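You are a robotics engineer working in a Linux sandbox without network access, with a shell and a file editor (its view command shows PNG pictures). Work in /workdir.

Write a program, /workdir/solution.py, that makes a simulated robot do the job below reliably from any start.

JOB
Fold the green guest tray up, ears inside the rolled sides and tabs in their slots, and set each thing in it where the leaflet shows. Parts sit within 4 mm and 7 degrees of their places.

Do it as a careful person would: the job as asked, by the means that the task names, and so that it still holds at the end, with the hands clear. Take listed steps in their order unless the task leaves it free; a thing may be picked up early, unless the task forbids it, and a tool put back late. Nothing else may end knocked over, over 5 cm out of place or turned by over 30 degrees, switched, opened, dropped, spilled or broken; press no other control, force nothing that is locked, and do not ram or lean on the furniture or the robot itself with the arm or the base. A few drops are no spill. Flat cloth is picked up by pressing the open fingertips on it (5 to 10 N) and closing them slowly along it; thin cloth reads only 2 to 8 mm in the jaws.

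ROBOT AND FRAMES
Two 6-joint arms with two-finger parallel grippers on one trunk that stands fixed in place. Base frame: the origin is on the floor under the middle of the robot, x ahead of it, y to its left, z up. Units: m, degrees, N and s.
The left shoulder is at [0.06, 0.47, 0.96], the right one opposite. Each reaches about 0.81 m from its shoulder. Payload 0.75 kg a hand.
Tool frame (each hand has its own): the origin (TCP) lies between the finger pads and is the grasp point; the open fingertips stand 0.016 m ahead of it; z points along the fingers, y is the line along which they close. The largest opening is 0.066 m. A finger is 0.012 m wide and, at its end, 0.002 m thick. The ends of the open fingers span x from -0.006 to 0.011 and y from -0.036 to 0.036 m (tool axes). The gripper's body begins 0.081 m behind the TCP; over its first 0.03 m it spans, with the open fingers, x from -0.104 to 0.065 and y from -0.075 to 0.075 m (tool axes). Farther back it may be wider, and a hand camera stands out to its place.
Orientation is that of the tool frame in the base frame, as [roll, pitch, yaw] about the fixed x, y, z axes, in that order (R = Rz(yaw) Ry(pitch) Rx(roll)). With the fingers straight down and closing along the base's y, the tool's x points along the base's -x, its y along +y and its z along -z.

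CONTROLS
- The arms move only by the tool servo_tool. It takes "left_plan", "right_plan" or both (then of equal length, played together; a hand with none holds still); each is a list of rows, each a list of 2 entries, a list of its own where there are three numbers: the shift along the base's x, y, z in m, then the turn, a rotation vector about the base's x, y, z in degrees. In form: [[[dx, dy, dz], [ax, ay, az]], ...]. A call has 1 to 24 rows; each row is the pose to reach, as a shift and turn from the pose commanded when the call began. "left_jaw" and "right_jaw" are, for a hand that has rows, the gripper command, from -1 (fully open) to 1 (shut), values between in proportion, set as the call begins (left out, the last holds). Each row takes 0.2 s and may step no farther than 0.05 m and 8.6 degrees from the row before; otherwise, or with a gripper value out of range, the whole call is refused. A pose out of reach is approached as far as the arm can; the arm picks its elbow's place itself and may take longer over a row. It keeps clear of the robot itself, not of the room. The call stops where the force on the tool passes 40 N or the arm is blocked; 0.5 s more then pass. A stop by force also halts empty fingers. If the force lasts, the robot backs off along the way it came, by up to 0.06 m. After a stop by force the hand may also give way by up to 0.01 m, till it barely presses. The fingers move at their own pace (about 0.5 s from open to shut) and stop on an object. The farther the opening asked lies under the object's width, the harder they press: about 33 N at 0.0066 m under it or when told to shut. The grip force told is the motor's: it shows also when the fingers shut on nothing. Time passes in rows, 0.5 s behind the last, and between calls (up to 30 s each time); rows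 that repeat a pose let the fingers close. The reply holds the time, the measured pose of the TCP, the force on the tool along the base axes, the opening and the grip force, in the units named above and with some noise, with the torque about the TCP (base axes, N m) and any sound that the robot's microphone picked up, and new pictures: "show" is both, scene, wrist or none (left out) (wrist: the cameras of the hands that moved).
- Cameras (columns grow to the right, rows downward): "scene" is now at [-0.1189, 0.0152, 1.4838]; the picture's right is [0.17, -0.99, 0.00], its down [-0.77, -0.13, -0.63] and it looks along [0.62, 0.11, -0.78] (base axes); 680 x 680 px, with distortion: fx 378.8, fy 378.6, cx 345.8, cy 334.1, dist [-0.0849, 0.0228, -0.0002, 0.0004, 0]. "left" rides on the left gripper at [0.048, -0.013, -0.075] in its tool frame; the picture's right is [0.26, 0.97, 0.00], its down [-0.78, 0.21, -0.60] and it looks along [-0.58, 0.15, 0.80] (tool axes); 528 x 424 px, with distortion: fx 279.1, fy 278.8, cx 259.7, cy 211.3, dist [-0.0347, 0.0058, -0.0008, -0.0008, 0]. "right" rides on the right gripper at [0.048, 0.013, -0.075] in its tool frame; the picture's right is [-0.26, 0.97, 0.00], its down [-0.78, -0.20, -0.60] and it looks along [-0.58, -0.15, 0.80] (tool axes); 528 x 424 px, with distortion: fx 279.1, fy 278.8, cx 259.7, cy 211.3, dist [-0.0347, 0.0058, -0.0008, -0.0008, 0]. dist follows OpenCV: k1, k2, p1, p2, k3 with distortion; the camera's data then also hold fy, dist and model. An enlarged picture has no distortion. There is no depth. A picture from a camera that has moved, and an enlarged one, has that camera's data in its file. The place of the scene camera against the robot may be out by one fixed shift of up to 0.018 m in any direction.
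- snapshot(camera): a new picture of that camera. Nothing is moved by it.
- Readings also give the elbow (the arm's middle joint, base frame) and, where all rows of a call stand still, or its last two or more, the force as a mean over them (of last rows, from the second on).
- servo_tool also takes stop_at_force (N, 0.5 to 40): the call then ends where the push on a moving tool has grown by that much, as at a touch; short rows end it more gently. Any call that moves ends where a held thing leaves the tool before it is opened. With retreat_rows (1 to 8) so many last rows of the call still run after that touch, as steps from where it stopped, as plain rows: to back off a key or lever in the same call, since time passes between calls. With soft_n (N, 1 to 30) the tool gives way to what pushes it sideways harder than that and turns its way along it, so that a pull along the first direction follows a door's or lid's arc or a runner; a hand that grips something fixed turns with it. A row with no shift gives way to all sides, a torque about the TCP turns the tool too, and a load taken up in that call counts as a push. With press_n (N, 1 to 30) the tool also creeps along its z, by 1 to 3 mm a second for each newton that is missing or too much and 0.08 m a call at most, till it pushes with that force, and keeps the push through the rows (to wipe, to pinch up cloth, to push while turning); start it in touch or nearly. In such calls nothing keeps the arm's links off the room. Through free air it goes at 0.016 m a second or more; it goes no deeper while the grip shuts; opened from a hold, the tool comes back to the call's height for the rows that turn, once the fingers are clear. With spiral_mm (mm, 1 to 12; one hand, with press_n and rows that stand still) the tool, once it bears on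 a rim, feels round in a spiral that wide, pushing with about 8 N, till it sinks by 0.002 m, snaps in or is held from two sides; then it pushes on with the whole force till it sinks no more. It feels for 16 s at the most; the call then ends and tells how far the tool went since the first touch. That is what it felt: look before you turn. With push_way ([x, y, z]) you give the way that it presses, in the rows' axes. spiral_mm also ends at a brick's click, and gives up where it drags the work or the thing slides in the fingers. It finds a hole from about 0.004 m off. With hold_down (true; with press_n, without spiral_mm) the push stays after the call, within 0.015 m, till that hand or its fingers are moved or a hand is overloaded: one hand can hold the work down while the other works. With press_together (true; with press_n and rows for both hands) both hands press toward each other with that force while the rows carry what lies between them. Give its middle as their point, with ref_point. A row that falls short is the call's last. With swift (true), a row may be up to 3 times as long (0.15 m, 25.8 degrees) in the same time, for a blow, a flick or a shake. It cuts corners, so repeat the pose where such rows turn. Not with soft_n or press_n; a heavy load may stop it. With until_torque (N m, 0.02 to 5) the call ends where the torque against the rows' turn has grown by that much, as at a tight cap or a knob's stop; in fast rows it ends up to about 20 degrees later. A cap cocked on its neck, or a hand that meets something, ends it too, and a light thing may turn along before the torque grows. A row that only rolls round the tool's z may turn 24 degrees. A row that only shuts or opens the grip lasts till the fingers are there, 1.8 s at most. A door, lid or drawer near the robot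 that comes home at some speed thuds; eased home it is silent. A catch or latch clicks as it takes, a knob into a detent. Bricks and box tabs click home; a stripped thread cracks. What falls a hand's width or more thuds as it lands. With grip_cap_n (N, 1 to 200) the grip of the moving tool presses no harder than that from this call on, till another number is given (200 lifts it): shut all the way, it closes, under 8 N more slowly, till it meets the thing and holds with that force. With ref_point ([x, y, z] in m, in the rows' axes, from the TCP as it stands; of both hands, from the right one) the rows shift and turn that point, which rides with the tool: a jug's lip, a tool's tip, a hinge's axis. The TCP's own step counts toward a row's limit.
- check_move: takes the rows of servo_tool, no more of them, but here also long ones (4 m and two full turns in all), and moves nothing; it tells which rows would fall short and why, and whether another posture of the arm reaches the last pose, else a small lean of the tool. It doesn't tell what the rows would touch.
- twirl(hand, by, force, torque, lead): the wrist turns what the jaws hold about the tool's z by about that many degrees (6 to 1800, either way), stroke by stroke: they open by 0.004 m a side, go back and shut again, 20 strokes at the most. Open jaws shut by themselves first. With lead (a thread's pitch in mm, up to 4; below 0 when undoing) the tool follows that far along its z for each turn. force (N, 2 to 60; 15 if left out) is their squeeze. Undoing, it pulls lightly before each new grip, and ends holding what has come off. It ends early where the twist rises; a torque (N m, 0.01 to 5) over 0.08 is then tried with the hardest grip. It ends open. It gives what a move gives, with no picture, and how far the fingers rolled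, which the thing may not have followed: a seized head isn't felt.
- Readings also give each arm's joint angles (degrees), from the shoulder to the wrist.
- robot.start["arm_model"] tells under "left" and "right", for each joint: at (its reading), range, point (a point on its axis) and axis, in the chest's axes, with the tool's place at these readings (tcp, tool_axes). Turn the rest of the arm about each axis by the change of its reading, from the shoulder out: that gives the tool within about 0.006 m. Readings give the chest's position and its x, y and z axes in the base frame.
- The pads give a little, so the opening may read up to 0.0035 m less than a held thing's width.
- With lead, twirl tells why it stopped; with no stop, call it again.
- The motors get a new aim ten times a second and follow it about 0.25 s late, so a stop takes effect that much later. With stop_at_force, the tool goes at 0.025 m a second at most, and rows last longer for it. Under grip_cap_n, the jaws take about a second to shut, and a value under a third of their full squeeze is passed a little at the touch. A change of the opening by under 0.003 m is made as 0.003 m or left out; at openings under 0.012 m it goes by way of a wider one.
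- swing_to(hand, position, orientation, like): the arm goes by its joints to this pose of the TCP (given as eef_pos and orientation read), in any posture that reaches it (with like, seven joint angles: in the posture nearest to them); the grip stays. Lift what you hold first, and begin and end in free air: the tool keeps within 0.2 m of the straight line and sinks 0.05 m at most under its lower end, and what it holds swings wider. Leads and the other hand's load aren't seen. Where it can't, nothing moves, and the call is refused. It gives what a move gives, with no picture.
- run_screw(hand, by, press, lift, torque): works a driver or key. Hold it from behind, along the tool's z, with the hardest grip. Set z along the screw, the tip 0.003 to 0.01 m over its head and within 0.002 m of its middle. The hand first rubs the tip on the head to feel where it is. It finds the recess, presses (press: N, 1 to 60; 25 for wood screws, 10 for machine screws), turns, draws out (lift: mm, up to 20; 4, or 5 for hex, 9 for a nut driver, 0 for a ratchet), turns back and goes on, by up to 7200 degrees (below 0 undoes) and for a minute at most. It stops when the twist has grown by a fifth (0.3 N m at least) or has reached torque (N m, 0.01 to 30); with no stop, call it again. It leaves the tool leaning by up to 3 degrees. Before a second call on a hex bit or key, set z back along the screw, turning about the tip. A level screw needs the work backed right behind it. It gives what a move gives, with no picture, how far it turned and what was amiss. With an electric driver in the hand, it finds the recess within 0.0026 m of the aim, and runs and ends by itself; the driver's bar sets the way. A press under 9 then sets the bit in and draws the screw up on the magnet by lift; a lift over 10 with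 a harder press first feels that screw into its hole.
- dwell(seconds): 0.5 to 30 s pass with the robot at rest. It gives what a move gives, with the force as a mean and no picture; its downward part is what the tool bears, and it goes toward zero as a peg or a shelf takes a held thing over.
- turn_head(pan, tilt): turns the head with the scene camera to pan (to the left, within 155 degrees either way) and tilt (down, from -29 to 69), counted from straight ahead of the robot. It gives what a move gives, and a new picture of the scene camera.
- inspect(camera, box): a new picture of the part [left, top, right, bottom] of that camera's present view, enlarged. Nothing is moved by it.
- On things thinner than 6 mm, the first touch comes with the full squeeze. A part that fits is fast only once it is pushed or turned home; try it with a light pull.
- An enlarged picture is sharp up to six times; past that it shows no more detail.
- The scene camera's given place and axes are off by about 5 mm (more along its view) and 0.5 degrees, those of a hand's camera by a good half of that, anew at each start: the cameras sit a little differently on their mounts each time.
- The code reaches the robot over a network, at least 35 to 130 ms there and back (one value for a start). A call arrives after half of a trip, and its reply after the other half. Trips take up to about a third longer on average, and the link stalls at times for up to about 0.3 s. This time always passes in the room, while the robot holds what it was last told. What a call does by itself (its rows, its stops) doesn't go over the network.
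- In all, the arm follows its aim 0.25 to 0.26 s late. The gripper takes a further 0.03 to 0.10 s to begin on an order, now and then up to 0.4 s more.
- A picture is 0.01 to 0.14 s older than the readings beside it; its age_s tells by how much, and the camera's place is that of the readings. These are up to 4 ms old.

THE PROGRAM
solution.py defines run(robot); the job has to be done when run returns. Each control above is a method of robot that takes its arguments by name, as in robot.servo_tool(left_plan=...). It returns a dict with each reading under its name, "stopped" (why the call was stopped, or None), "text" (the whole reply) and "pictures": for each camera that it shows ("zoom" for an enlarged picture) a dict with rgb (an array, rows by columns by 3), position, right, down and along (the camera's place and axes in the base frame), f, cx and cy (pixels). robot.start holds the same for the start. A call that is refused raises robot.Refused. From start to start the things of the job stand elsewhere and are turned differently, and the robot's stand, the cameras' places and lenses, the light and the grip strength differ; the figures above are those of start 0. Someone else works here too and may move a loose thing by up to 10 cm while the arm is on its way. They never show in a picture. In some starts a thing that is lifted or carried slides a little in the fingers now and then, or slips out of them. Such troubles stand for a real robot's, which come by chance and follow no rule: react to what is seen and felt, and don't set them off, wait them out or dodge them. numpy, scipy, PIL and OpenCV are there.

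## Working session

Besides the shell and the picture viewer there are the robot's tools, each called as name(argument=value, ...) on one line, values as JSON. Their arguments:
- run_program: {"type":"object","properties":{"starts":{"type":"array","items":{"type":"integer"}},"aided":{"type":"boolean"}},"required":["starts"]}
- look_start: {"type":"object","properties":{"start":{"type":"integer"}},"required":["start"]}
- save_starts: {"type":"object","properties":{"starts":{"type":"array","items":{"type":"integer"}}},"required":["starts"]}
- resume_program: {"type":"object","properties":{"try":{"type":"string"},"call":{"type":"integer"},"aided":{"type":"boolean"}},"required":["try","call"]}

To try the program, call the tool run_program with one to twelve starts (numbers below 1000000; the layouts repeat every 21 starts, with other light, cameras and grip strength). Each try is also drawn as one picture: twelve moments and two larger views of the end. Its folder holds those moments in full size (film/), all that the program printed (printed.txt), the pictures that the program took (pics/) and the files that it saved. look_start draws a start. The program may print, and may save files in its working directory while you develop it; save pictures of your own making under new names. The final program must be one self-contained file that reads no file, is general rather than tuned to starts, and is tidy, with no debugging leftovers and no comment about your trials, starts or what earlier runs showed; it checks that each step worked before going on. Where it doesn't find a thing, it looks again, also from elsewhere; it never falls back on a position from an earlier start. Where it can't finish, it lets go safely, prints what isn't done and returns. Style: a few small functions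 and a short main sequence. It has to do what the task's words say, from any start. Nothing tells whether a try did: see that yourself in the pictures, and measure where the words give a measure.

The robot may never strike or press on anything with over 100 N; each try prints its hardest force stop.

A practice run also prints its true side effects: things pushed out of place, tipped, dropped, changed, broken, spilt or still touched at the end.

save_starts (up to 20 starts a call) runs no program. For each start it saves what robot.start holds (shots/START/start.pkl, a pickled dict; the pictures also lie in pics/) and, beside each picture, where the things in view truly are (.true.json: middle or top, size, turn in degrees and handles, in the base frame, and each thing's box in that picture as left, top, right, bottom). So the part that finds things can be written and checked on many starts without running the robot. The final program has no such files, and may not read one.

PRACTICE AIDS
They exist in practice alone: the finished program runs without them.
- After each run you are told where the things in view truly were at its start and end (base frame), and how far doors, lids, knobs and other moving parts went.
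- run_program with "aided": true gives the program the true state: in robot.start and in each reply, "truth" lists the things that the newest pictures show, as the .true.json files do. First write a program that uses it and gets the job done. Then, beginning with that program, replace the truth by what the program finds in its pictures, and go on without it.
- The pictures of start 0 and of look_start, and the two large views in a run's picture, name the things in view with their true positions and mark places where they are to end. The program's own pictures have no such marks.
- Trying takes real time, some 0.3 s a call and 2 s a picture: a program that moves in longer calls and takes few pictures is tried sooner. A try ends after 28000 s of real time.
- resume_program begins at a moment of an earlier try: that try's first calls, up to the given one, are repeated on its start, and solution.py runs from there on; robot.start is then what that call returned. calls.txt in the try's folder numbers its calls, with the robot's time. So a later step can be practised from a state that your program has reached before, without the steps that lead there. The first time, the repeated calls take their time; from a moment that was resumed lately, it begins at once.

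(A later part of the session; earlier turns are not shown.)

run_program(starts=[115,125,126,127,128,129,130,131,132,133,134,135])

```text
start 115: the program ran to its end; ended at 1576 s after 612 calls; force stops 0; side effects: none; picture: runs/087_start115/film.png
truly, at the start (base frame, m): green guest tray middle [0.485, 0.009, 0.741], turned -66.0 degrees; mouthwash middle [0.537, -0.22, 0.776], turned 176.0 degrees; hand lotion middle [0.71, 0.264, 0.776], turned -88.0 degrees; guest soap middle [0.623, 0.284, 0.751], turned 167.0 degrees; cotton pad box middle [0.427, -0.216, 0.752], turned 108.0 degrees; lip balm tin middle [0.548, 0.26, 0.75], turned -78.0 degrees; green guest tray front wall middle [0.415, -0.023, 0.741], turned to -0.0 degrees (shut 90.0, open 0.0); green guest tray right front ear middle [0.468, -0.138, 0.741], turned to 0.0 degrees (shut 90.0, open 0.0); green guest tray left front ear middle [0.365, 0.095, 0.741], turned to -0.0 degrees (shut 90.0, open 0.0); green guest tray left inner wall middle [0.415, 0.167, 0.741], turned to -0.0 degrees (shut 90.0, open 0.0); green guest tray left wall top middle [0.424, 0.146, 0.741], turned to -0.0 degrees (shut 90.0, open 0.0); green guest tray left outer wall middle [0.434, 0.125, 0.741], turned to 0.0 degrees (shut 90.0, open 0.0); green guest tray right outer wall middle [0.537, -0.107, 0.741], turned to 0.0 degrees (shut 90.0, open 0.0); green guest tray right wall top middle [0.546, -0.129, 0.741], turned to -0.0 degrees (shut 90.0, open 0.0); green guest tray left back ear middle [0.503, 0.156, 0.741], turned to 0.0 degrees (shut 90.0, open 0.0); green guest tray right inner wall middle [0.555, -0.15, 0.741], turned to -0.0 degrees (shut 90.0, open 0.0)
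truly, at the end (base frame, m): green guest tray middle [0.424, 0.032, 0.741], turned -90.0 degrees; mouthwash middle [0.452, 0.086, 0.778], turned -169.0 degrees; hand lotion middle [0.449, 0.033, 0.778], turned -73.0 degrees; guest soap middle [0.398, 0.074, 0.753], turned 90.0 degrees; cotton pad box middle [0.399, -0.009, 0.754], turned 90.0 degrees; lip balm tin middle [0.45, -0.021, 0.752], turned 41.0 degrees; small flush button middle [0.422, 0.442, 0.761], turned -90.0 degrees; large flush button middle [0.422, 0.515, 0.761], turned -90.0 degrees; small trim ring middle [0.422, 0.369, 0.754], turned -90.0 degrees; cover plate middle [0.546, 0.431, 0.767], turned -90.0 degrees; back plate middle [0.522, 0.665, 0.769], turned -90.0 degrees; flush plate board middle [0.552, 0.655, 0.749], turned -90.0 degrees; green guest tray left wall top middle [0.425, 0.136, 0.783], turned to 89.8 degrees (shut 90.0, open 0.0); green guest tray left outer wall middle [0.425, 0.138, 0.762], turned to 89.4 degrees (shut 90.0, open 0.0); green guest tray left inner wall middle [0.425, 0.133, 0.762], turned to 90.1 degrees (shut 90.0, open 0.0); flush plate leaflet middle [0.684, 0.595, 0.897], turned -90.0 degrees
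truly, parts that move: green guest tray front wall turns from 90 (shut) to 0 (open) degrees: -0 at the start, -0 to 153.3 on the way, 89.5 at the end; green guest tray right front ear turns from 90 (shut) to 0 (open) degrees: 0 at the start, -45.3 to 164.4 on the way, 89.5 at the end; green guest tray left front ear turns from 90 (shut) to 0 (open) degrees: -0 at the start, -45.3 to 165.2 on the way, 89.5 at the end; green guest tray left inner wall turns from 90 (shut) to 0 (open) degrees: -0 at the start, -0 to 108.2 on the way, 90.1 at the end; green guest tray left wall top turns from 90 (shut) to 0 (open) degrees: -0 at the start, -0 to 101.8 on the way, 89.8 at the end; green guest tray left outer wall turns from 90 (shut) to 0 (open) degrees: 0 at the start, 0 to 89.8 on the way, 89.4 at the end; green guest tray right outer wall turns from 90 (shut) to 0 (open) degrees: 0 at the start, 0 to 89.8 on the way, 89.4 at the end; green guest tray right wall top turns from 90 (shut) to 0 (open) degrees: -0 at the start, -0 to 101.7 on the way, 89.9 at the end
The tray is folded and filled.

start 125: the program ran to its end; ended at 1465 s after 572 calls; force stops 0; side effects: none; picture: runs/087_start125/film.png
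truly, at the start (base frame, m): green guest tray middle [0.438, 0.021, 0.741], turned -98.0 degrees; mouthwash middle [0.347, -0.198, 0.776], turned 103.0 degrees; hand lotion middle [0.594, 0.28, 0.776], turned 170.0 degrees; guest soap middle [0.433, 0.272, 0.751], turned 5.0 degrees; cotton pad box middle [0.463, -0.252, 0.752], turned 146.0 degrees; lip balm tin middle [0.533, 0.266, 0.75], turned -163.0 degrees; green guest tray left inner wall middle [0.461, 0.193, 0.741], turned to -0.0 degrees (shut 90.0, open 0.0); green guest tray left wall top middle [0.458, 0.17, 0.741], turned to -0.0 degrees (shut 90.0, open 0.0); green guest tray left front ear middle [0.38, 0.157, 0.741], turned to -0.0 degrees (shut 90.0, open 0.0); green guest tray left outer wall middle [0.455, 0.147, 0.741], turned to 0.0 degrees (shut 90.0, open 0.0); green guest tray right inner wall middle [0.415, -0.151, 0.741], turned to -0.0 degrees (shut 90.0, open 0.0); green guest tray right wall top middle [0.418, -0.128, 0.741], turned to -0.0 degrees (shut 90.0, open 0.0); green guest tray right outer wall middle [0.421, -0.105, 0.741], turned to 0.0 degrees (shut 90.0, open 0.0); green guest tray right front ear middle [0.346, -0.095, 0.741], turned to 0.0 degrees (shut 90.0, open 0.0); small trim ring middle [0.372, 0.369, 0.754], turned -90.0 degrees; green guest tray left back ear middle [0.53, 0.137, 0.741], turned to 0.0 degrees (shut 90.0, open 0.0)
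truly, at the end (base frame, m): green guest tray middle [0.388, 0.002, 0.741], turned -94.0 degrees; mouthwash middle [0.419, 0.055, 0.778], turned -131.0 degrees; hand lotion middle [0.416, 0.001, 0.778], turned -119.0 degrees; guest soap middle [0.365, 0.047, 0.753], turned 86.0 degrees; cotton pad box middle [0.36, -0.038, 0.754], turned 86.0 degrees; lip balm tin middle [0.408, -0.055, 0.752], turned 178.0 degrees; small flush button middle [0.372, 0.442, 0.761], turned -90.0 degrees; large flush button middle [0.372, 0.515, 0.761], turned -90.0 degrees; small trim ring middle [0.372, 0.369, 0.754], turned -90.0 degrees; cover plate middle [0.496, 0.431, 0.767], turned -90.0 degrees; back plate middle [0.472, 0.665, 0.769], turned -90.0 degrees; flush plate board middle [0.502, 0.655, 0.749], turned -90.0 degrees; flush plate leaflet middle [0.634, 0.595, 0.897], turned -90.0 degrees; green guest tray left wall top middle [0.395, 0.106, 0.783], turned to 88.8 degrees (shut 90.0, open 0.0); green guest tray right wall top middle [0.38, -0.101, 0.783], turned to 89.1 degrees (shut 90.0, open 0.0); green guest tray left front ear middle [0.363, 0.108, 0.761], turned to 89.5 degrees (shut 90.0, open 0.0)
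truly, parts that move: green guest tray left inner wall turns from 90 (shut) to 0 (open) degrees: -0 at the start, -0 to 105.5 on the way, 91 at the end; green guest tray left wall top turns from 90 (shut) to 0 (open) degrees: -0 at the start, -0 to 101.3 on the way, 88.8 at the end; green guest tray left front ear turns from 90 (shut) to 0 (open) degrees: -0 at the start, -25.3 to 165.3 on the way, 89.5 at the end; green guest tray left outer wall turns from 90 (shut) to 0 (open) degrees: 0 at the start, 0 to 89.7 on the way, 89.4 at the end; green guest tray right inner wall turns from 90 (shut) to 0 (open) degrees: -0 at the start, -0 to 107.9 on the way, 91.3 at the end; green guest tray right wall top turns from 90 (shut) to 0 (open) degrees: -0 at the start, -0 to 101.3 on the way, 89.1 at the end; green guest tray right outer wall turns from 90 (shut) to 0 (open) degrees: 0 at the start, 0 to 89.7 on the way, 89.4 at the end; green guest tray right front ear turns from 90 (shut) to 0 (open) degrees: 0 at the start, -25.3 to 163.6 on the way, 89.5 at the end
The tray is folded and filled.

start 126: the program ran to its end; ended at 1438 s after 589 calls; force stops 0; side effects: none; picture: runs/087_start126/film.png
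truly, at the start (base frame, m): green guest tray middle [0.501, 0.098, 0.741], turned -87.0 degrees; mouthwash middle [0.408, -0.202, 0.776], turned 123.0 degrees; hand lotion middle [0.691, 0.339, 0.776], turned 162.0 degrees; guest soap middle [0.435, 0.325, 0.751], turned -99.0 degrees; cotton pad box middle [0.506, -0.201, 0.752], turned -158.0 degrees; lip balm tin middle [0.567, 0.317, 0.75], turned -67.0 degrees; green guest tray right front ear middle [0.433, -0.033, 0.741], turned to 0.0 degrees (shut 90.0, open 0.0); green guest tray right inner wall middle [0.511, -0.075, 0.741], turned to -0.0 degrees (shut 90.0, open 0.0); green guest tray right wall top middle [0.509, -0.052, 0.741], turned to -0.0 degrees (shut 90.0, open 0.0); green guest tray right outer wall middle [0.508, -0.029, 0.741], turned to 0.0 degrees (shut 90.0, open 0.0); large flush button middle [0.422, 0.565, 0.761], turned -90.0 degrees; back plate middle [0.522, 0.715, 0.769], turned -90.0 degrees; green guest tray front wall middle [0.424, 0.094, 0.741], turned to -0.0 degrees (shut 90.0, open 0.0); flush plate board middle [0.552, 0.705, 0.749], turned -90.0 degrees; green guest tray right back ear middle [0.584, -0.025, 0.741], turned to 0.0 degrees (shut 90.0, open 0.0); small flush button middle [0.422, 0.492, 0.761], turned -90.0 degrees
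truly, at the end (base frame, m): green guest tray middle [0.426, 0.023, 0.741], turned -86.0 degrees; mouthwash middle [0.451, 0.079, 0.778], turned -100.0 degrees; hand lotion middle [0.453, 0.024, 0.778], turned 168.0 degrees; guest soap middle [0.398, 0.062, 0.753], turned -86.0 degrees; cotton pad box middle [0.405, -0.02, 0.754], turned -86.0 degrees; lip balm tin middle [0.456, -0.03, 0.752], turned 28.0 degrees; small flush button middle [0.422, 0.492, 0.761], turned -90.0 degrees; small trim ring middle [0.422, 0.419, 0.754], turned -90.0 degrees; large flush button middle [0.422, 0.565, 0.761], turned -90.0 degrees; cover plate middle [0.546, 0.481, 0.767], turned -90.0 degrees; green guest tray left wall top middle [0.419, 0.127, 0.783], turned to 89.8 degrees (shut 90.0, open 0.0); back plate middle [0.522, 0.715, 0.769], turned -90.0 degrees; green guest tray left front ear middle [0.387, 0.124, 0.761], turned to 89.5 degrees (shut 90.0, open 0.0); green guest tray left outer wall middle [0.419, 0.129, 0.762], turned to 89.4 degrees (shut 90.0, open 0.0); green guest tray left inner wall middle [0.419, 0.124, 0.762], turned to 90.0 degrees (shut 90.0, open 0.0); flush plate board middle [0.552, 0.705, 0.749], turned -90.0 degrees
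truly, parts that move: green guest tray right front ear turns from 90 (shut) to 0 (open) degrees: 0 at the start, -14 to 165 on the way, 89.5 at the end; green guest tray right inner wall turns from 90 (shut) to 0 (open) degrees: -0 at the start, -0 to 103.7 on the way, 90.5 at the end; green guest tray right wall top turns from 90 (shut) to 0 (open) degrees: -0 at the start, -0 to 101.2 on the way, 89.9 at the end; green guest tray right outer wall turns from 90 (shut) to 0 (open) degrees: 0 at the start, 0 to 89.6 on the way, 89.4 at the end; green guest tray front wall turns from 90 (shut) to 0 (open) degrees: -0 at the start, -0 to 144 on the way, 89.8 at the end; green guest tray right back ear turns from 90 (shut) to 0 (open) degrees: 0 at the start, -10.9 to 170.8 on the way, 89.5 at the end; green guest tray left inner wall turns from 90 (shut) to 0 (open) degrees: -0 at the start, -0 to 107.7 on the way, 90 at the end; green guest tray left front ear turns from 90 (shut) to 0 (open) degrees: -0 at the start, -14 to 165.3 on the way, 89.5 at the end
The tray is folded and filled.

start 127: the program ran to its end; ended at 1705 s after 695 calls; force stops 0; side effects: none; picture: runs/087_start127/film.png
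truly, at the start (base frame, m): green guest tray middle [0.485, 0.152, 0.741], turned -77.0 degrees; mouthwash middle [0.588, -0.129, 0.776], turned -104.0 degrees; hand lotion middle [0.577, 0.352, 0.776], turned -33.0 degrees; guest soap middle [0.398, 0.375, 0.751], turned 139.0 degrees; cotton pad box middle [0.467, -0.155, 0.752], turned -108.0 degrees; lip balm tin middle [0.487, 0.361, 0.751], turned -159.0 degrees; green guest tray right front ear middle [0.441, 0.011, 0.741], turned to -0.0 degrees (shut 90.0, open 0.0); green guest tray left front ear middle [0.382, 0.258, 0.741], turned to -0.0 degrees (shut 90.0, open 0.0); green guest tray left inner wall middle [0.444, 0.32, 0.741], turned to -0.0 degrees (shut 90.0, open 0.0); green guest tray left wall top middle [0.45, 0.298, 0.741], turned to -0.0 degrees (shut 90.0, open 0.0); green guest tray left outer wall middle [0.455, 0.275, 0.741], turned to -0.0 degrees (shut 90.0, open 0.0); green guest tray right inner wall middle [0.525, -0.017, 0.741], turned to -0.0 degrees (shut 90.0, open 0.0); green guest tray right wall top middle [0.519, 0.006, 0.741], turned to -0.0 degrees (shut 90.0, open 0.0); small trim ring middle [0.422, 0.469, 0.754], turned -90.0 degrees; green guest tray right outer wall middle [0.514, 0.028, 0.741], turned to 0.0 degrees (shut 90.0, open 0.0); green guest tray front wall middle [0.41, 0.134, 0.741], turned to -0.0 degrees (shut 90.0, open 0.0)
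truly, at the end (base frame, m): green guest tray middle [0.416, 0.062, 0.741], turned -89.0 degrees; mouthwash middle [0.444, 0.116, 0.778], turned 2.0 degrees; hand lotion middle [0.444, 0.062, 0.778], turned -31.0 degrees; guest soap middle [0.39, 0.104, 0.753], turned 91.0 degrees; cotton pad box middle [0.39, 0.019, 0.754], turned 91.0 degrees; lip balm tin middle [0.442, 0.006, 0.752], turned -84.0 degrees; small trim ring middle [0.422, 0.469, 0.754], turned -90.0 degrees; small flush button middle [0.422, 0.542, 0.761], turned -90.0 degrees; large flush button middle [0.422, 0.615, 0.761], turned -90.0 degrees; cover plate middle [0.546, 0.531, 0.767], turned -90.0 degrees; green guest tray left wall top middle [0.415, 0.166, 0.783], turned to 88.7 degrees (shut 90.0, open 0.0); green guest tray left front ear middle [0.383, 0.165, 0.761], turned to 89.5 degrees (shut 90.0, open 0.0); green guest tray left outer wall middle [0.415, 0.168, 0.762], turned to 89.4 degrees (shut 90.0, open 0.0); green guest tray left inner wall middle [0.415, 0.163, 0.763], turned to 91.1 degrees (shut 90.0, open 0.0); back plate middle [0.522, 0.765, 0.769], turned -90.0 degrees; flush plate leaflet middle [0.684, 0.695, 0.897], turned -90.0 degrees
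truly, parts that move: green guest tray right front ear turns from 90 (shut) to 0 (open) degrees: -0 at the start, -42 to 164.9 on the way, 89.5 at the end; green guest tray left front ear turns from 90 (shut) to 0 (open) degrees: -0 at the start, -42 to 162.9 on the way, 89.5 at the end; green guest tray left inner wall turns from 90 (shut) to 0 (open) degrees: -0 at the start, -0 to 110.3 on the way, 91.1 at the end; green guest tray left wall top turns from 90 (shut) to 0 (open) degrees: -0 at the start, -0 to 100.6 on the way, 88.7 at the end; green guest tray left outer wall turns from 90 (shut) to 0 (open) degrees: -0 at the start, -0 to 89.8 on the way, 89.4 at the end; green guest tray right inner wall turns from 90 (shut) to 0 (open) degrees: -0 at the start, -0 to 108.3 on the way, 91.1 at the end; green guest tray right wall top turns from 90 (shut) to 0 (open) degrees: -0 at the start, -0 to 101.3 on the way, 89.3 at the end; green guest tray right outer wall turns from 90 (shut) to 0 (open) degrees: 0 at the start, 0 to 89.8 on the way, 89.4 at the end
The tray is folded and filled.

start 128: the program ran to its end; ended at 1589 s after 666 calls; force stops 0; side effects: none; picture: runs/087_start128/film.png
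truly, at the start (base frame, m): green guest tray middle [0.465, -0.042, 0.741], turned -83.0 degrees; mouthwash middle [0.572, -0.307, 0.776], turned 107.0 degrees; hand lotion middle [0.568, 0.231, 0.776], turned -153.0 degrees; guest soap middle [0.426, 0.232, 0.751], turned 4.0 degrees; cotton pad box middle [0.477, -0.285, 0.752], turned 148.0 degrees; lip balm tin middle [0.505, 0.22, 0.75], turned -16.0 degrees; green guest tray left front ear middle [0.374, 0.075, 0.741], turned to -0.0 degrees (shut 90.0, open 0.0); green guest tray right front ear middle [0.406, -0.178, 0.741], turned to 0.0 degrees (shut 90.0, open 0.0); green guest tray left inner wall middle [0.443, 0.13, 0.741], turned to -0.0 degrees (shut 90.0, open 0.0); green guest tray left wall top middle [0.446, 0.107, 0.741], turned to -0.0 degrees (shut 90.0, open 0.0); green guest tray left outer wall middle [0.449, 0.084, 0.741], turned to 0.0 degrees (shut 90.0, open 0.0); green guest tray right wall top middle [0.484, -0.191, 0.741], turned to -0.0 degrees (shut 90.0, open 0.0); green guest tray right inner wall middle [0.487, -0.214, 0.741], turned to -0.0 degrees (shut 90.0, open 0.0); green guest tray right outer wall middle [0.481, -0.168, 0.741], turned to 0.0 degrees (shut 90.0, open 0.0); green guest tray front wall middle [0.388, -0.052, 0.741], turned to -0.0 degrees (shut 90.0, open 0.0); small trim ring middle [0.422, 0.319, 0.754], turned -90.0 degrees
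truly, at the end (base frame, m): green guest tray middle [0.416, -0.005, 0.741], turned -90.0 degrees; mouthwash middle [0.443, 0.049, 0.778], turned -101.0 degrees; hand lotion middle [0.444, -0.004, 0.778], turned -61.0 degrees; guest soap middle [0.391, 0.036, 0.753], turned 90.0 degrees; cotton pad box middle [0.392, -0.047, 0.754], turned 91.0 degrees; lip balm tin middle [0.443, -0.058, 0.752], turned -46.0 degrees; large flush button middle [0.422, 0.465, 0.761], turned -90.0 degrees; small flush button middle [0.422, 0.392, 0.761], turned -90.0 degrees; small trim ring middle [0.422, 0.319, 0.754], turned -90.0 degrees; cover plate middle [0.546, 0.381, 0.767], turned -90.0 degrees; back plate middle [0.522, 0.615, 0.769], turned -90.0 degrees; flush plate board middle [0.552, 0.605, 0.749], turned -90.0 degrees; flush plate leaflet middle [0.684, 0.545, 0.897], turned -90.0 degrees; green guest tray right wall top middle [0.417, -0.109, 0.783], turned to 89.7 degrees (shut 90.0, open 0.0); green guest tray right front ear middle [0.385, -0.109, 0.761], turned to 89.5 degrees (shut 90.0, open 0.0); green guest tray right outer wall middle [0.417, -0.111, 0.762], turned to 89.4 degrees (shut 90.0, open 0.0)
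truly, parts that move: green guest tray left front ear turns from 90 (shut) to 0 (open) degrees: -0 at the start, -20.4 to 164.9 on the way, 89.5 at the end; green guest tray right front ear turns from 90 (shut) to 0 (open) degrees: 0 at the start, -20.4 to 162.3 on the way, 89.5 at the end; green guest tray left inner wall turns from 90 (shut) to 0 (open) degrees: -0 at the start, -0 to 107.2 on the way, 90.4 at the end; green guest tray left wall top turns from 90 (shut) to 0 (open) degrees: -0 at the start, -0 to 101.8 on the way, 89.2 at the end; green guest tray left outer wall turns from 90 (shut) to 0 (open) degrees: 0 at the start, 0 to 89.8 on the way, 89.3 at the end; green guest tray right wall top turns from 90 (shut) to 0 (open) degrees: -0 at the start, -0 to 101.2 on the way, 89.7 at the end; green guest tray right inner wall turns from 90 (shut) to 0 (open) degrees: -0 at the start, -0 to 101.1 on the way, 90.6 at the end; green guest tray right outer wall turns from 90 (shut) to 0 (open) degrees: 0 at the start, 0 to 89.8 on the way, 89.4 at the end
Setback: stopped in row 9 (left hand): the held thing left the tool; the commanded pose is now the measured one
Setback: the guest soap is not where it was
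The tray is folded and filled.

start 129: the program ran to its end; ended at 1565 s after 608 calls; force stops 0; side effects: none; picture: runs/087_start129/film.png
truly, at the start (base frame, m): green guest tray middle [0.468, 0.07, 0.741], turned -94.0 degrees; mouthwash middle [0.406, -0.169, 0.776], turned -83.0 degrees; hand lotion middle [0.38, 0.304, 0.776], turned -148.0 degrees; guest soap middle [0.435, 0.32, 0.751], turned -90.0 degrees; cotton pad box middle [0.636, -0.182, 0.752], turned 111.0 degrees; lip balm tin middle [0.547, 0.316, 0.75], turned -134.0 degrees; green guest tray right front ear middle [0.385, -0.052, 0.741], turned to 0.0 degrees (shut 90.0, open 0.0); green guest tray left front ear middle [0.402, 0.202, 0.741], turned to -0.0 degrees (shut 90.0, open 0.0); green guest tray right wall top middle [0.458, -0.08, 0.741], turned to -0.0 degrees (shut 90.0, open 0.0); green guest tray right inner wall middle [0.457, -0.103, 0.741], turned to -0.0 degrees (shut 90.0, open 0.0); green guest tray right outer wall middle [0.46, -0.057, 0.741], turned to 0.0 degrees (shut 90.0, open 0.0); green guest tray left outer wall middle [0.477, 0.196, 0.741], turned to 0.0 degrees (shut 90.0, open 0.0); green guest tray left wall top middle [0.478, 0.22, 0.741], turned to -0.0 degrees (shut 90.0, open 0.0); green guest tray left inner wall middle [0.48, 0.243, 0.741], turned to -0.0 degrees (shut 90.0, open 0.0); green guest tray front wall middle [0.392, 0.075, 0.741], turned to -0.0 degrees (shut 90.0, open 0.0); green guest tray right back ear middle [0.535, -0.062, 0.741], turned to 0.0 degrees (shut 90.0, open 0.0)
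truly, at the end (base frame, m): green guest tray middle [0.421, 0.005, 0.741], turned -90.0 degrees; mouthwash middle [0.447, 0.061, 0.778], turned -97.0 degrees; hand lotion middle [0.448, 0.006, 0.778], turned -26.0 degrees; guest soap middle [0.396, 0.047, 0.753], turned -90.0 degrees; cotton pad box middle [0.394, -0.038, 0.754], turned 91.0 degrees; lip balm tin middle [0.448, -0.05, 0.752], turned 167.0 degrees; small flush button middle [0.422, 0.492, 0.761], turned -90.0 degrees; small trim ring middle [0.422, 0.419, 0.754], turned -90.0 degrees; large flush button middle [0.422, 0.565, 0.761], turned -90.0 degrees; cover plate middle [0.546, 0.481, 0.767], turned -90.0 degrees; back plate middle [0.522, 0.715, 0.769], turned -90.0 degrees; green guest tray left wall top middle [0.421, 0.109, 0.783], turned to 88.2 degrees (shut 90.0, open 0.0); green guest tray left front ear middle [0.389, 0.109, 0.761], turned to 89.5 degrees (shut 90.0, open 0.0); flush plate board middle [0.552, 0.705, 0.749], turned -90.0 degrees; green guest tray left outer wall middle [0.421, 0.111, 0.762], turned to 89.4 degrees (shut 90.0, open 0.0); green guest tray right wall top middle [0.422, -0.099, 0.783], turned to 89.2 degrees (shut 90.0, open 0.0)
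truly, parts that move: green guest tray right front ear turns from 90 (shut) to 0 (open) degrees: 0 at the start, -13.1 to 165.6 on the way, 89.5 at the end; green guest tray left front ear turns from 90 (shut) to 0 (open) degrees: -0 at the start, -13.1 to 161.1 on the way, 89.5 at the end; green guest tray right wall top turns from 90 (shut) to 0 (open) degrees: -0 at the start, -0 to 101.9 on the way, 89.2 at the end; green guest tray right inner wall turns from 90 (shut) to 0 (open) degrees: -0 at the start, -0 to 106 on the way, 91.2 at the end; green guest tray right outer wall turns from 90 (shut) to 0 (open) degrees: 0 at the start, 0 to 89.7 on the way, 89.4 at the end; green guest tray left outer wall turns from 90 (shut) to 0 (open) degrees: 0 at the start, -0.1 to 90 on the way, 89.4 at the end; green guest tray left wall top turns from 90 (shut) to 0 (open) degrees: -0 at the start, -0 to 101.3 on the way, 88.2 at the end; green guest tray left inner wall turns from 90 (shut) to 0 (open) degrees: -0 at the start, -0 to 108.2 on the way, 91.6 at the end
The tray is folded and filled.

start 130: the program ran to its end; ended at 1660 s after 653 calls; force stops 0; side effects: none; picture: runs/087_start130/film.png
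truly, at the start (base frame, m): green guest tray middle [0.442, 0.091, 0.741], turned -104.0 degrees; mouthwash middle [0.473, -0.148, 0.776], turned -122.0 degrees; hand lotion middle [0.62, 0.346, 0.776], turned 85.0 degrees; guest soap middle [0.356, 0.34, 0.751], turned -107.0 degrees; cotton pad box middle [0.382, -0.145, 0.752], turned -36.0 degrees; lip balm tin middle [0.473, 0.372, 0.75], turned -105.0 degrees; green guest tray left front ear middle [0.401, 0.233, 0.741], turned to -0.0 degrees (shut 90.0, open 0.0); green guest tray left inner wall middle [0.485, 0.259, 0.741], turned to -0.0 degrees (shut 90.0, open 0.0); green guest tray left wall top middle [0.48, 0.236, 0.741], turned to -0.0 degrees (shut 90.0, open 0.0); green guest tray left outer wall middle [0.474, 0.214, 0.741], turned to 0.0 degrees (shut 90.0, open 0.0); small trim ring middle [0.372, 0.469, 0.754], turned -90.0 degrees; green guest tray front wall middle [0.368, 0.11, 0.741], turned to -0.0 degrees (shut 90.0, open 0.0); green guest tray left back ear middle [0.547, 0.195, 0.741], turned to 0.0 degrees (shut 90.0, open 0.0); guest tray leaflet middle [0.628, 0.096, 0.888], turned -91.0 degrees; green guest tray right front ear middle [0.338, -0.014, 0.741], turned to 0.0 degrees (shut 90.0, open 0.0); small flush button middle [0.372, 0.542, 0.761], turned -90.0 degrees
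truly, at the end (base frame, m): green guest tray middle [0.391, 0.082, 0.741], turned -92.0 degrees; mouthwash middle [0.42, 0.137, 0.778], turned 11.0 degrees; hand lotion middle [0.419, 0.08, 0.778], turned 133.0 degrees; guest soap middle [0.368, 0.125, 0.753], turned -91.0 degrees; cotton pad box middle [0.365, 0.039, 0.754], turned 87.0 degrees; lip balm tin middle [0.417, 0.026, 0.752], turned 58.0 degrees; small trim ring middle [0.372, 0.469, 0.754], turned -90.0 degrees; small flush button middle [0.372, 0.542, 0.761], turned -90.0 degrees; large flush button middle [0.372, 0.615, 0.761], turned -90.0 degrees; cover plate middle [0.496, 0.531, 0.767], turned -90.0 degrees; green guest tray left wall top middle [0.395, 0.186, 0.783], turned to 88.7 degrees (shut 90.0, open 0.0); green guest tray left front ear middle [0.363, 0.187, 0.761], turned to 89.5 degrees (shut 90.0, open 0.0); green guest tray left outer wall middle [0.395, 0.188, 0.762], turned to 89.4 degrees (shut 90.0, open 0.0); green guest tray left inner wall middle [0.395, 0.183, 0.763], turned to 91.1 degrees (shut 90.0, open 0.0); flush plate leaflet middle [0.634, 0.695, 0.897], turned -90.0 degrees; back plate middle [0.472, 0.765, 0.769], turned -90.0 degrees
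truly, parts that move: green guest tray left front ear turns from 90 (shut) to 0 (open) degrees: -0 at the start, -18 to 163.9 on the way, 89.5 at the end; green guest tray left inner wall turns from 90 (shut) to 0 (open) degrees: -0 at the start, -0 to 105.9 on the way, 91.1 at the end; green guest tray left wall top turns from 90 (shut) to 0 (open) degrees: -0 at the start, -0 to 101.9 on the way, 88.7 at the end; green guest tray left outer wall turns from 90 (shut) to 0 (open) degrees: 0 at the start, 0 to 90 on the way, 89.4 at the end; green guest tray front wall turns from 90 (shut) to 0 (open) degrees: -0 at the start, -0 to 145.2 on the way, 89.6 at the end; green guest tray left back ear turns from 90 (shut) to 0 (open) degrees: 0 at the start, -58.6 to 170.3 on the way, 89.5 at the end; green guest tray right front ear turns from 90 (shut) to 0 (open) degrees: 0 at the start, -18 to 166 on the way, 89.5 at the end; green guest tray right inner wall turns from 90 (shut) to 0 (open) degrees: -0 at the start, -0 to 107.7 on the way, 90.5 at the end
Setback: stopped in row 7 (left hand): the held thing left the tool; the commanded pose is now the measured one
The tray is folded and filled.

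start 131: the program ran to its end; ended at 1315 s after 515 calls; force stops 0; side effects: none; picture: runs/087_start131/film.png
truly, at the start (base frame, m): green guest tray middle [0.437, -0.02, 0.741], turned -96.0 degrees; mouthwash middle [0.483, -0.284, 0.776], turned -2.0 degrees; hand lotion middle [0.592, 0.191, 0.776], turned -15.0 degrees; guest soap middle [0.354, 0.185, 0.751], turned 102.0 degrees; cotton pad box middle [0.396, -0.269, 0.752], turned -104.0 degrees; lip balm tin middle [0.437, 0.229, 0.75], turned -98.0 degrees; green guest tray left front ear middle [0.375, 0.115, 0.741], turned to -0.0 degrees (shut 90.0, open 0.0); green guest tray left inner wall middle [0.455, 0.153, 0.741], turned to -0.0 degrees (shut 90.0, open 0.0); green guest tray left wall top middle [0.452, 0.13, 0.741], turned to -0.0 degrees (shut 90.0, open 0.0); green guest tray left outer wall middle [0.45, 0.107, 0.741], turned to 0.0 degrees (shut 90.0, open 0.0); small trim ring middle [0.372, 0.319, 0.754], turned -90.0 degrees; green guest tray left back ear middle [0.525, 0.099, 0.741], turned to 0.0 degrees (shut 90.0, open 0.0); green guest tray right inner wall middle [0.42, -0.192, 0.741], turned to -0.0 degrees (shut 90.0, open 0.0); green guest tray right front ear middle [0.349, -0.139, 0.741], turned to 0.0 degrees (shut 90.0, open 0.0); green guest tray front wall middle [0.36, -0.012, 0.741], turned to -0.0 degrees (shut 90.0, open 0.0); green guest tray right wall top middle [0.422, -0.169, 0.741], turned to -0.0 degrees (shut 90.0, open 0.0)
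truly, at the end (base frame, m): green guest tray middle [0.386, -0.027, 0.741], turned -90.0 degrees; mouthwash middle [0.413, 0.03, 0.778], turned 163.0 degrees; hand lotion middle [0.413, -0.026, 0.778], turned -45.0 degrees; guest soap middle [0.36, 0.015, 0.753], turned 89.0 degrees; cotton pad box middle [0.362, -0.067, 0.754], turned -90.0 degrees; lip balm tin middle [0.411, -0.081, 0.752], turned -143.0 degrees; large flush button middle [0.372, 0.465, 0.761], turned -90.0 degrees; small flush button middle [0.372, 0.392, 0.761], turned -90.0 degrees; small trim ring middle [0.372, 0.319, 0.754], turned -90.0 degrees; cover plate middle [0.496, 0.381, 0.767], turned -90.0 degrees; back plate middle [0.472, 0.615, 0.769], turned -90.0 degrees; flush plate board middle [0.502, 0.605, 0.749], turned -90.0 degrees; flush plate leaflet middle [0.634, 0.545, 0.897], turned -90.0 degrees; green guest tray right wall top middle [0.386, -0.13, 0.783], turned to 89.0 degrees (shut 90.0, open 0.0); green guest tray right front ear middle [0.354, -0.13, 0.761], turned to 89.5 degrees (shut 90.0, open 0.0); green guest tray right outer wall middle [0.386, -0.133, 0.762], turned to 89.4 degrees (shut 90.0, open 0.0)
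truly, parts that move: green guest tray left front ear turns from 90 (shut) to 0 (open) degrees: -0 at the start, -28.2 to 160.6 on the way, 89.5 at the end; green guest tray left inner wall turns from 90 (shut) to 0 (open) degrees: -0 at the start, -0 to 108.7 on the way, 88.4 at the end; green guest tray left wall top turns from 90 (shut) to 0 (open) degrees: -0 at the start, -0 to 101.6 on the way, 91.3 at the end; green guest tray left outer wall turns from 90 (shut) to 0 (open) degrees: 0 at the start, 0 to 89.8 on the way, 89.4 at the end; green guest tray left back ear turns from 90 (shut) to 0 (open) degrees: 0 at the start, -39.3 to 169.5 on the way, 89.5 at the end; green guest tray right inner wall turns from 90 (shut) to 0 (open) degrees: -0 at the start, -0 to 106.7 on the way, 91.4 at the end; green guest tray right front ear turns from 90 (shut) to 0 (open) degrees: 0 at the start, -28.2 to 163.8 on the way, 89.5 at the end; green guest tray front wall turns from 90 (shut) to 0 (open) degrees: -0 at the start, -0 to 149.7 on the way, 89.9 at the end
The tray is folded and filled.

start 132: the program ran to its end; ended at 1442 s after 566 calls; force stops 1, the hardest at 40 N; side effects: none; picture: runs/087_start132/film.png
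truly, at the start (base frame, m): green guest tray middle [0.401, -0.031, 0.741], turned -100.0 degrees; mouthwash middle [0.418, -0.287, 0.776], turned 80.0 degrees; hand lotion middle [0.544, 0.204, 0.776], turned 80.0 degrees; guest soap middle [0.332, 0.22, 0.751], turned -89.0 degrees; cotton pad box middle [0.313, -0.269, 0.752], turned 47.0 degrees; lip balm tin middle [0.272, 0.233, 0.75], turned 176.0 degrees; green guest tray left front ear middle [0.348, 0.107, 0.741], turned to -0.0 degrees (shut 90.0, open 0.0); green guest tray left outer wall middle [0.423, 0.094, 0.741], turned to 0.0 degrees (shut 90.0, open 0.0); green guest tray left wall top middle [0.427, 0.117, 0.741], turned to -0.0 degrees (shut 90.0, open 0.0); green guest tray left inner wall middle [0.43, 0.139, 0.741], turned to -0.0 degrees (shut 90.0, open 0.0); green guest tray front wall middle [0.325, -0.018, 0.741], turned to -0.0 degrees (shut 90.0, open 0.0); green guest tray left back ear middle [0.497, 0.081, 0.741], turned to 0.0 degrees (shut 90.0, open 0.0); small trim ring middle [0.322, 0.319, 0.754], turned -90.0 degrees; green guest tray right front ear middle [0.305, -0.144, 0.741], turned to 0.0 degrees (shut 90.0, open 0.0); guest tray leaflet middle [0.592, -0.045, 0.888], turned -90.0 degrees; green guest tray right wall top middle [0.376, -0.179, 0.741], turned to -0.0 degrees (shut 90.0, open 0.0)
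truly, at the end (base frame, m): green guest tray middle [0.367, -0.015, 0.741], turned -89.0 degrees; mouthwash middle [0.393, 0.041, 0.778], turned -114.0 degrees; hand lotion middle [0.393, -0.015, 0.778], turned 127.0 degrees; guest soap middle [0.342, 0.027, 0.753], turned -90.0 degrees; cotton pad box middle [0.342, -0.058, 0.754], turned 90.0 degrees; lip balm tin middle [0.393, -0.069, 0.752], turned -33.0 degrees; large flush button middle [0.322, 0.465, 0.761], turned -90.0 degrees; small flush button middle [0.322, 0.392, 0.761], turned -90.0 degrees; cover plate middle [0.446, 0.381, 0.767], turned -90.0 degrees; small trim ring middle [0.322, 0.319, 0.754], turned -90.0 degrees; back plate middle [0.422, 0.615, 0.769], turned -90.0 degrees; flush plate leaflet middle [0.584, 0.545, 0.897], turned -90.0 degrees; flush plate board middle [0.452, 0.605, 0.749], turned -90.0 degrees; green guest tray right wall top middle [0.368, -0.119, 0.783], turned to 88.5 degrees (shut 90.0, open 0.0); green guest tray right outer wall middle [0.368, -0.121, 0.762], turned to 89.4 degrees (shut 90.0, open 0.0); green guest tray right front ear middle [0.336, -0.119, 0.761], turned to 89.5 degrees (shut 90.0, open 0.0)
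truly, parts that move: green guest tray left front ear turns from 90 (shut) to 0 (open) degrees: -0 at the start, -36.2 to 162.7 on the way, 89.5 at the end; green guest tray left outer wall turns from 90 (shut) to 0 (open) degrees: 0 at the start, 0 to 89.9 on the way, 89.4 at the end; green guest tray left wall top turns from 90 (shut) to 0 (open) degrees: -0 at the start, -0 to 101.6 on the way, 88.1 at the end; green guest tray left inner wall turns from 90 (shut) to 0 (open) degrees: -0 at the start, -0 to 108.4 on the way, 91.8 at the end; green guest tray front wall turns from 90 (shut) to 0 (open) degrees: -0 at the start, -0 to 151.3 on the way, 89.8 at the end; green guest tray left back ear turns from 90 (shut) to 0 (open) degrees: 0 at the start, -72.7 to 167.1 on the way, 89.5 at the end; green guest tray right front ear turns from 90 (shut) to 0 (open) degrees: 0 at the start, -36.2 to 162.8 on the way, 89.5 at the end; green guest tray right wall top turns from 90 (shut) to 0 (open) degrees: -0 at the start, -0 to 101.2 on the way, 88.5 at the end
Setback: stopped in row 2 (right hand): the force on the tool passed its limit at 40 N (the readings are from after the stop); the commanded pose is now the measured one
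The tray is folded and filled.

start 133: the program ran to its end; ended at 1471 s after 575 calls; force stops 0; side effects: none; picture: runs/087_start133/film.png
truly, at the start (base frame, m): green guest tray middle [0.452, -0.073, 0.741], turned -106.0 degrees; mouthwash middle [0.544, -0.305, 0.776], turned -22.0 degrees; hand lotion middle [0.639, 0.179, 0.776], turned 81.0 degrees; guest soap middle [0.445, 0.155, 0.751], turned 37.0 degrees; cotton pad box middle [0.453, -0.351, 0.752], turned 129.0 degrees; lip balm tin middle [0.541, 0.172, 0.75], turned -62.0 degrees; green guest tray right inner wall middle [0.405, -0.24, 0.741], turned to -0.0 degrees (shut 90.0, open 0.0); green guest tray right wall top middle [0.411, -0.218, 0.741], turned to -0.0 degrees (shut 90.0, open 0.0); green guest tray right outer wall middle [0.417, -0.195, 0.741], turned to 0.0 degrees (shut 90.0, open 0.0); green guest tray left front ear middle [0.415, 0.07, 0.741], turned to -0.0 degrees (shut 90.0, open 0.0); green guest tray right front ear middle [0.345, -0.175, 0.741], turned to 0.0 degrees (shut 90.0, open 0.0); green guest tray right back ear middle [0.49, -0.216, 0.741], turned to 0.0 degrees (shut 90.0, open 0.0); green guest tray front wall middle [0.378, -0.052, 0.741], turned to -0.0 degrees (shut 90.0, open 0.0); green guest tray left outer wall middle [0.487, 0.049, 0.741], turned to 0.0 degrees (shut 90.0, open 0.0); green guest tray left wall top middle [0.494, 0.071, 0.741], turned to -0.0 degrees (shut 90.0, open 0.0); green guest tray left inner wall middle [0.5, 0.093, 0.741], turned to -0.0 degrees (shut 90.0, open 0.0)
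truly, at the end (base frame, m): green guest tray middle [0.419, -0.06, 0.741], turned -88.0 degrees; mouthwash middle [0.446, -0.004, 0.778], turned 115.0 degrees; hand lotion middle [0.447, -0.06, 0.778], turned 8.0 degrees; guest soap middle [0.393, -0.018, 0.753], turned 92.0 degrees; cotton pad box middle [0.397, -0.103, 0.754], turned 92.0 degrees; lip balm tin middle [0.448, -0.114, 0.752], turned -121.0 degrees; large flush button middle [0.422, 0.415, 0.761], turned -90.0 degrees; small flush button middle [0.422, 0.342, 0.761], turned -90.0 degrees; small trim ring middle [0.422, 0.269, 0.754], turned -90.0 degrees; back plate middle [0.522, 0.565, 0.769], turned -90.0 degrees; cover plate middle [0.546, 0.331, 0.767], turned -90.0 degrees; flush plate board middle [0.552, 0.555, 0.749], turned -90.0 degrees; green guest tray right wall top middle [0.423, -0.163, 0.783], turned to 90.0 degrees (shut 90.0, open 0.0); green guest tray right front ear middle [0.391, -0.164, 0.761], turned to 89.5 degrees (shut 90.0, open 0.0); green guest tray right outer wall middle [0.423, -0.166, 0.762], turned to 89.4 degrees (shut 90.0, open 0.0); green guest tray right inner wall middle [0.423, -0.161, 0.762], turned to 90.3 degrees (shut 90.0, open 0.0)
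truly, parts that move: green guest tray right inner wall turns from 90 (shut) to 0 (open) degrees: -0 at the start, -0 to 106 on the way, 90.3 at the end; green guest tray right wall top turns from 90 (shut) to 0 (open) degrees: -0 at the start, -0 to 100.7 on the way, 90 at the end; green guest tray right outer wall turns from 90 (shut) to 0 (open) degrees: 0 at the start, 0 to 89.7 on the way, 89.4 at the end; green guest tray left front ear turns from 90 (shut) to 0 (open) degrees: -0 at the start, -27.7 to 165.5 on the way, 89.5 at the end; green guest tray right front ear turns from 90 (shut) to 0 (open) degrees: 0 at the start, -27.7 to 166.3 on the way, 89.5 at the end; green guest tray right back ear turns from 90 (shut) to 0 (open) degrees: 0 at the start, -22.1 to 165.3 on the way, 89.5 at the end; green guest tray front wall turns from 90 (shut) to 0 (open) degrees: -0 at the start, -0 to 149.3 on the way, 89.5 at the end; green guest tray left outer wall turns from 90 (shut) to 0 (open) degrees: 0 at the start, -0.1 to 89.7 on the way, 89.4 at the end
The tray is folded and filled.

start 134: the program ran to its end; ended at 1640 s after 667 calls; force stops 2, the hardest at 40 N; side effects: none; picture: runs/087_start134/film.png
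truly, at the start (base frame, m): green guest tray middle [0.411, -0.006, 0.741], turned -105.0 degrees; mouthwash middle [0.482, -0.292, 0.776], turned -102.0 degrees; hand lotion middle [0.624, 0.232, 0.776], turned -54.0 degrees; guest soap middle [0.386, 0.23, 0.751], turned -101.0 degrees; cotton pad box middle [0.369, -0.282, 0.752], turned 68.0 degrees; lip balm tin middle [0.47, 0.21, 0.75], turned -83.0 degrees; green guest tray left front ear middle [0.371, 0.137, 0.741], turned to -0.0 degrees (shut 90.0, open 0.0); green guest tray front wall middle [0.337, 0.014, 0.741], turned to -0.0 degrees (shut 90.0, open 0.0); green guest tray left outer wall middle [0.444, 0.117, 0.741], turned to 0.0 degrees (shut 90.0, open 0.0); green guest tray left wall top middle [0.45, 0.139, 0.741], turned to -0.0 degrees (shut 90.0, open 0.0); green guest tray left inner wall middle [0.456, 0.162, 0.741], turned to -0.0 degrees (shut 90.0, open 0.0); green guest tray right inner wall middle [0.367, -0.173, 0.741], turned to -0.0 degrees (shut 90.0, open 0.0); green guest tray right wall top middle [0.373, -0.151, 0.741], turned to -0.0 degrees (shut 90.0, open 0.0); green guest tray right back ear middle [0.452, -0.148, 0.741], turned to 0.0 degrees (shut 90.0, open 0.0); green guest tray right outer wall middle [0.379, -0.129, 0.741], turned to 0.0 degrees (shut 90.0, open 0.0); green guest tray left back ear middle [0.517, 0.098, 0.741], turned to 0.0 degrees (shut 90.0, open 0.0)
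truly, at the end (base frame, m): green guest tray middle [0.388, -0.015, 0.741], turned -93.0 degrees; mouthwash middle [0.419, 0.037, 0.778], turned 25.0 degrees; hand lotion middle [0.416, -0.018, 0.778], turned -27.0 degrees; guest soap middle [0.366, 0.028, 0.753], turned -93.0 degrees; cotton pad box middle [0.36, -0.055, 0.754], turned 86.0 degrees; lip balm tin middle [0.41, -0.071, 0.752], turned 49.0 degrees; large flush button middle [0.372, 0.465, 0.761], turned -90.0 degrees; small flush button middle [0.372, 0.392, 0.761], turned -90.0 degrees; small trim ring middle [0.372, 0.319, 0.754], turned -90.0 degrees; cover plate middle [0.496, 0.381, 0.767], turned -90.0 degrees; back plate middle [0.472, 0.615, 0.769], turned -90.0 degrees; flush plate board middle [0.502, 0.605, 0.749], turned -90.0 degrees; flush plate leaflet middle [0.634, 0.545, 0.897], turned -90.0 degrees; green guest tray right wall top middle [0.382, -0.119, 0.783], turned to 91.9 degrees (shut 90.0, open 0.0); green guest tray right outer wall middle [0.382, -0.121, 0.762], turned to 89.4 degrees (shut 90.0, open 0.0); green guest tray right inner wall middle [0.382, -0.116, 0.762], turned to 88.5 degrees (shut 90.0, open 0.0)
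truly, parts that move: green guest tray left front ear turns from 90 (shut) to 0 (open) degrees: -0 at the start, -29.2 to 161.4 on the way, 89.5 at the end; green guest tray front wall turns from 90 (shut) to 0 (open) degrees: -0 at the start, -0 to 149.9 on the way, 89.9 at the end; green guest tray left outer wall turns from 90 (shut) to 0 (open) degrees: 0 at the start, -0.1 to 89.9 on the way, 89.3 at the end; green guest tray left wall top turns from 90 (shut) to 0 (open) degrees: -0 at the start, -0 to 101.1 on the way, 88.9 at the end; green guest tray left inner wall turns from 90 (shut) to 0 (open) degrees: -0 at the start, -0 to 107.7 on the way, 90.1 at the end; green guest tray right inner wall turns from 90 (shut) to 0 (open) degrees: -0 at the start, -11.9 to 108.6 on the way, 88.5 at the end; green guest tray right wall top turns from 90 (shut) to 0 (open) degrees: -0 at the start, -0 to 125.2 on the way, 91.9 at the end; green guest tray right back ear turns from 90 (shut) to 0 (open) degrees: 0 at the start, -50 to 169.9 on the way, 89.5 at the end
Setback: stopped in row 2 (left hand): the force on the tool passed its limit at 40 N (the readings are from after the stop); the commanded pose is now the measured one
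Setback: stopped in row 5 (right hand): the force on the tool passed its limit at 40 N (the readings are from after the stop); the commanded pose is now the measured one
Setback: the tray is not where it was
Setback: the lip balm tin is not where it was
The tray is folded and filled.

start 135: the program ran to its end; ended at 1589 s after 636 calls; force stops 0; side effects: none; picture: runs/087_start135/film.png
truly, at the start (base frame, m): green guest tray middle [0.44, 0.057, 0.741], turned -99.0 degrees; mouthwash middle [0.344, -0.151, 0.776], turned -65.0 degrees; hand lotion middle [0.402, 0.296, 0.776], turned 113.0 degrees; guest soap middle [0.618, 0.327, 0.751], turned -54.0 degrees; cotton pad box middle [0.412, -0.194, 0.752], turned 180.0 degrees; lip balm tin middle [0.515, 0.322, 0.75], turned -91.0 degrees; green guest tray left front ear middle [0.387, 0.195, 0.741], turned to -0.0 degrees (shut 90.0, open 0.0); green guest tray left wall top middle [0.465, 0.205, 0.741], turned to -0.0 degrees (shut 90.0, open 0.0); green guest tray left outer wall middle [0.461, 0.182, 0.741], turned to 0.0 degrees (shut 90.0, open 0.0); green guest tray left inner wall middle [0.469, 0.228, 0.741], turned to -0.0 degrees (shut 90.0, open 0.0); green guest tray right front ear middle [0.345, -0.056, 0.741], turned to 0.0 degrees (shut 90.0, open 0.0); green guest tray front wall middle [0.364, 0.07, 0.741], turned to -0.0 degrees (shut 90.0, open 0.0); small trim ring middle [0.372, 0.419, 0.754], turned -90.0 degrees; green guest tray right wall top middle [0.416, -0.091, 0.741], turned to -0.0 degrees (shut 90.0, open 0.0); green guest tray right inner wall middle [0.412, -0.114, 0.741], turned to -0.0 degrees (shut 90.0, open 0.0); green guest tray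 right outer wall middle [0.42, -0.068, 0.741], turned to 0.0 degrees (shut 90.0, open 0.0)
truly, at the end (base frame, m): green guest tray middle [0.386, 0.039, 0.741], turned -90.0 degrees; mouthwash middle [0.416, 0.093, 0.778], turned 85.0 degrees; hand lotion middle [0.414, 0.037, 0.778], turned 127.0 degrees; guest soap middle [0.361, 0.08, 0.753], turned -90.0 degrees; cotton pad box middle [0.361, -0.003, 0.754], turned 90.0 degrees; lip balm tin middle [0.412, -0.017, 0.752], turned 14.0 degrees; small flush button middle [0.372, 0.492, 0.761], turned -90.0 degrees; small trim ring middle [0.372, 0.419, 0.754], turned -90.0 degrees; large flush button middle [0.372, 0.565, 0.761], turned -90.0 degrees; cover plate middle [0.496, 0.481, 0.767], turned -90.0 degrees; green guest tray left wall top middle [0.387, 0.143, 0.783], turned to 88.5 degrees (shut 90.0, open 0.0); back plate middle [0.472, 0.715, 0.769], turned -90.0 degrees; green guest tray left outer wall middle [0.387, 0.145, 0.762], turned to 89.4 degrees (shut 90.0, open 0.0); green guest tray left inner wall middle [0.387, 0.14, 0.763], turned to 91.4 degrees (shut 90.0, open 0.0); flush plate leaflet middle [0.634, 0.645, 0.897], turned -90.0 degrees; flush plate board middle [0.502, 0.705, 0.749], turned -90.0 degrees
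truly, parts that move: green guest tray left front ear turns from 90 (shut) to 0 (open) degrees: -0 at the start, -27.1 to 163.4 on the way, 89.5 at the end; green guest tray left wall top turns from 90 (shut) to 0 (open) degrees: -0 at the start, -0 to 101.9 on the way, 88.5 at the end; green guest tray left outer wall turns from 90 (shut) to 0 (open) degrees: 0 at the start, 0 to 89.6 on the way, 89.4 at the end; green guest tray left inner wall turns from 90 (shut) to 0 (open) degrees: -0 at the start, -0 to 104.4 on the way, 91.4 at the end; green guest tray right front ear turns from 90 (shut) to 0 (open) degrees: 0 at the start, -27.1 to 163 on the way, 89.5 at the end; green guest tray front wall turns from 90 (shut) to 0 (open) degrees: -0 at the start, -0 to 148.3 on the way, 89.8 at the end; green guest tray right wall top turns from 90 (shut) to 0 (open) degrees: -0 at the start, -0 to 102.2 on the way, 89.2 at the end; green guest tray right inner wall turns from 90 (shut) to 0 (open) degrees: -0 at the start, -0 to 105.9 on the way, 91.3 at the end
The tray is folded and filled.
```

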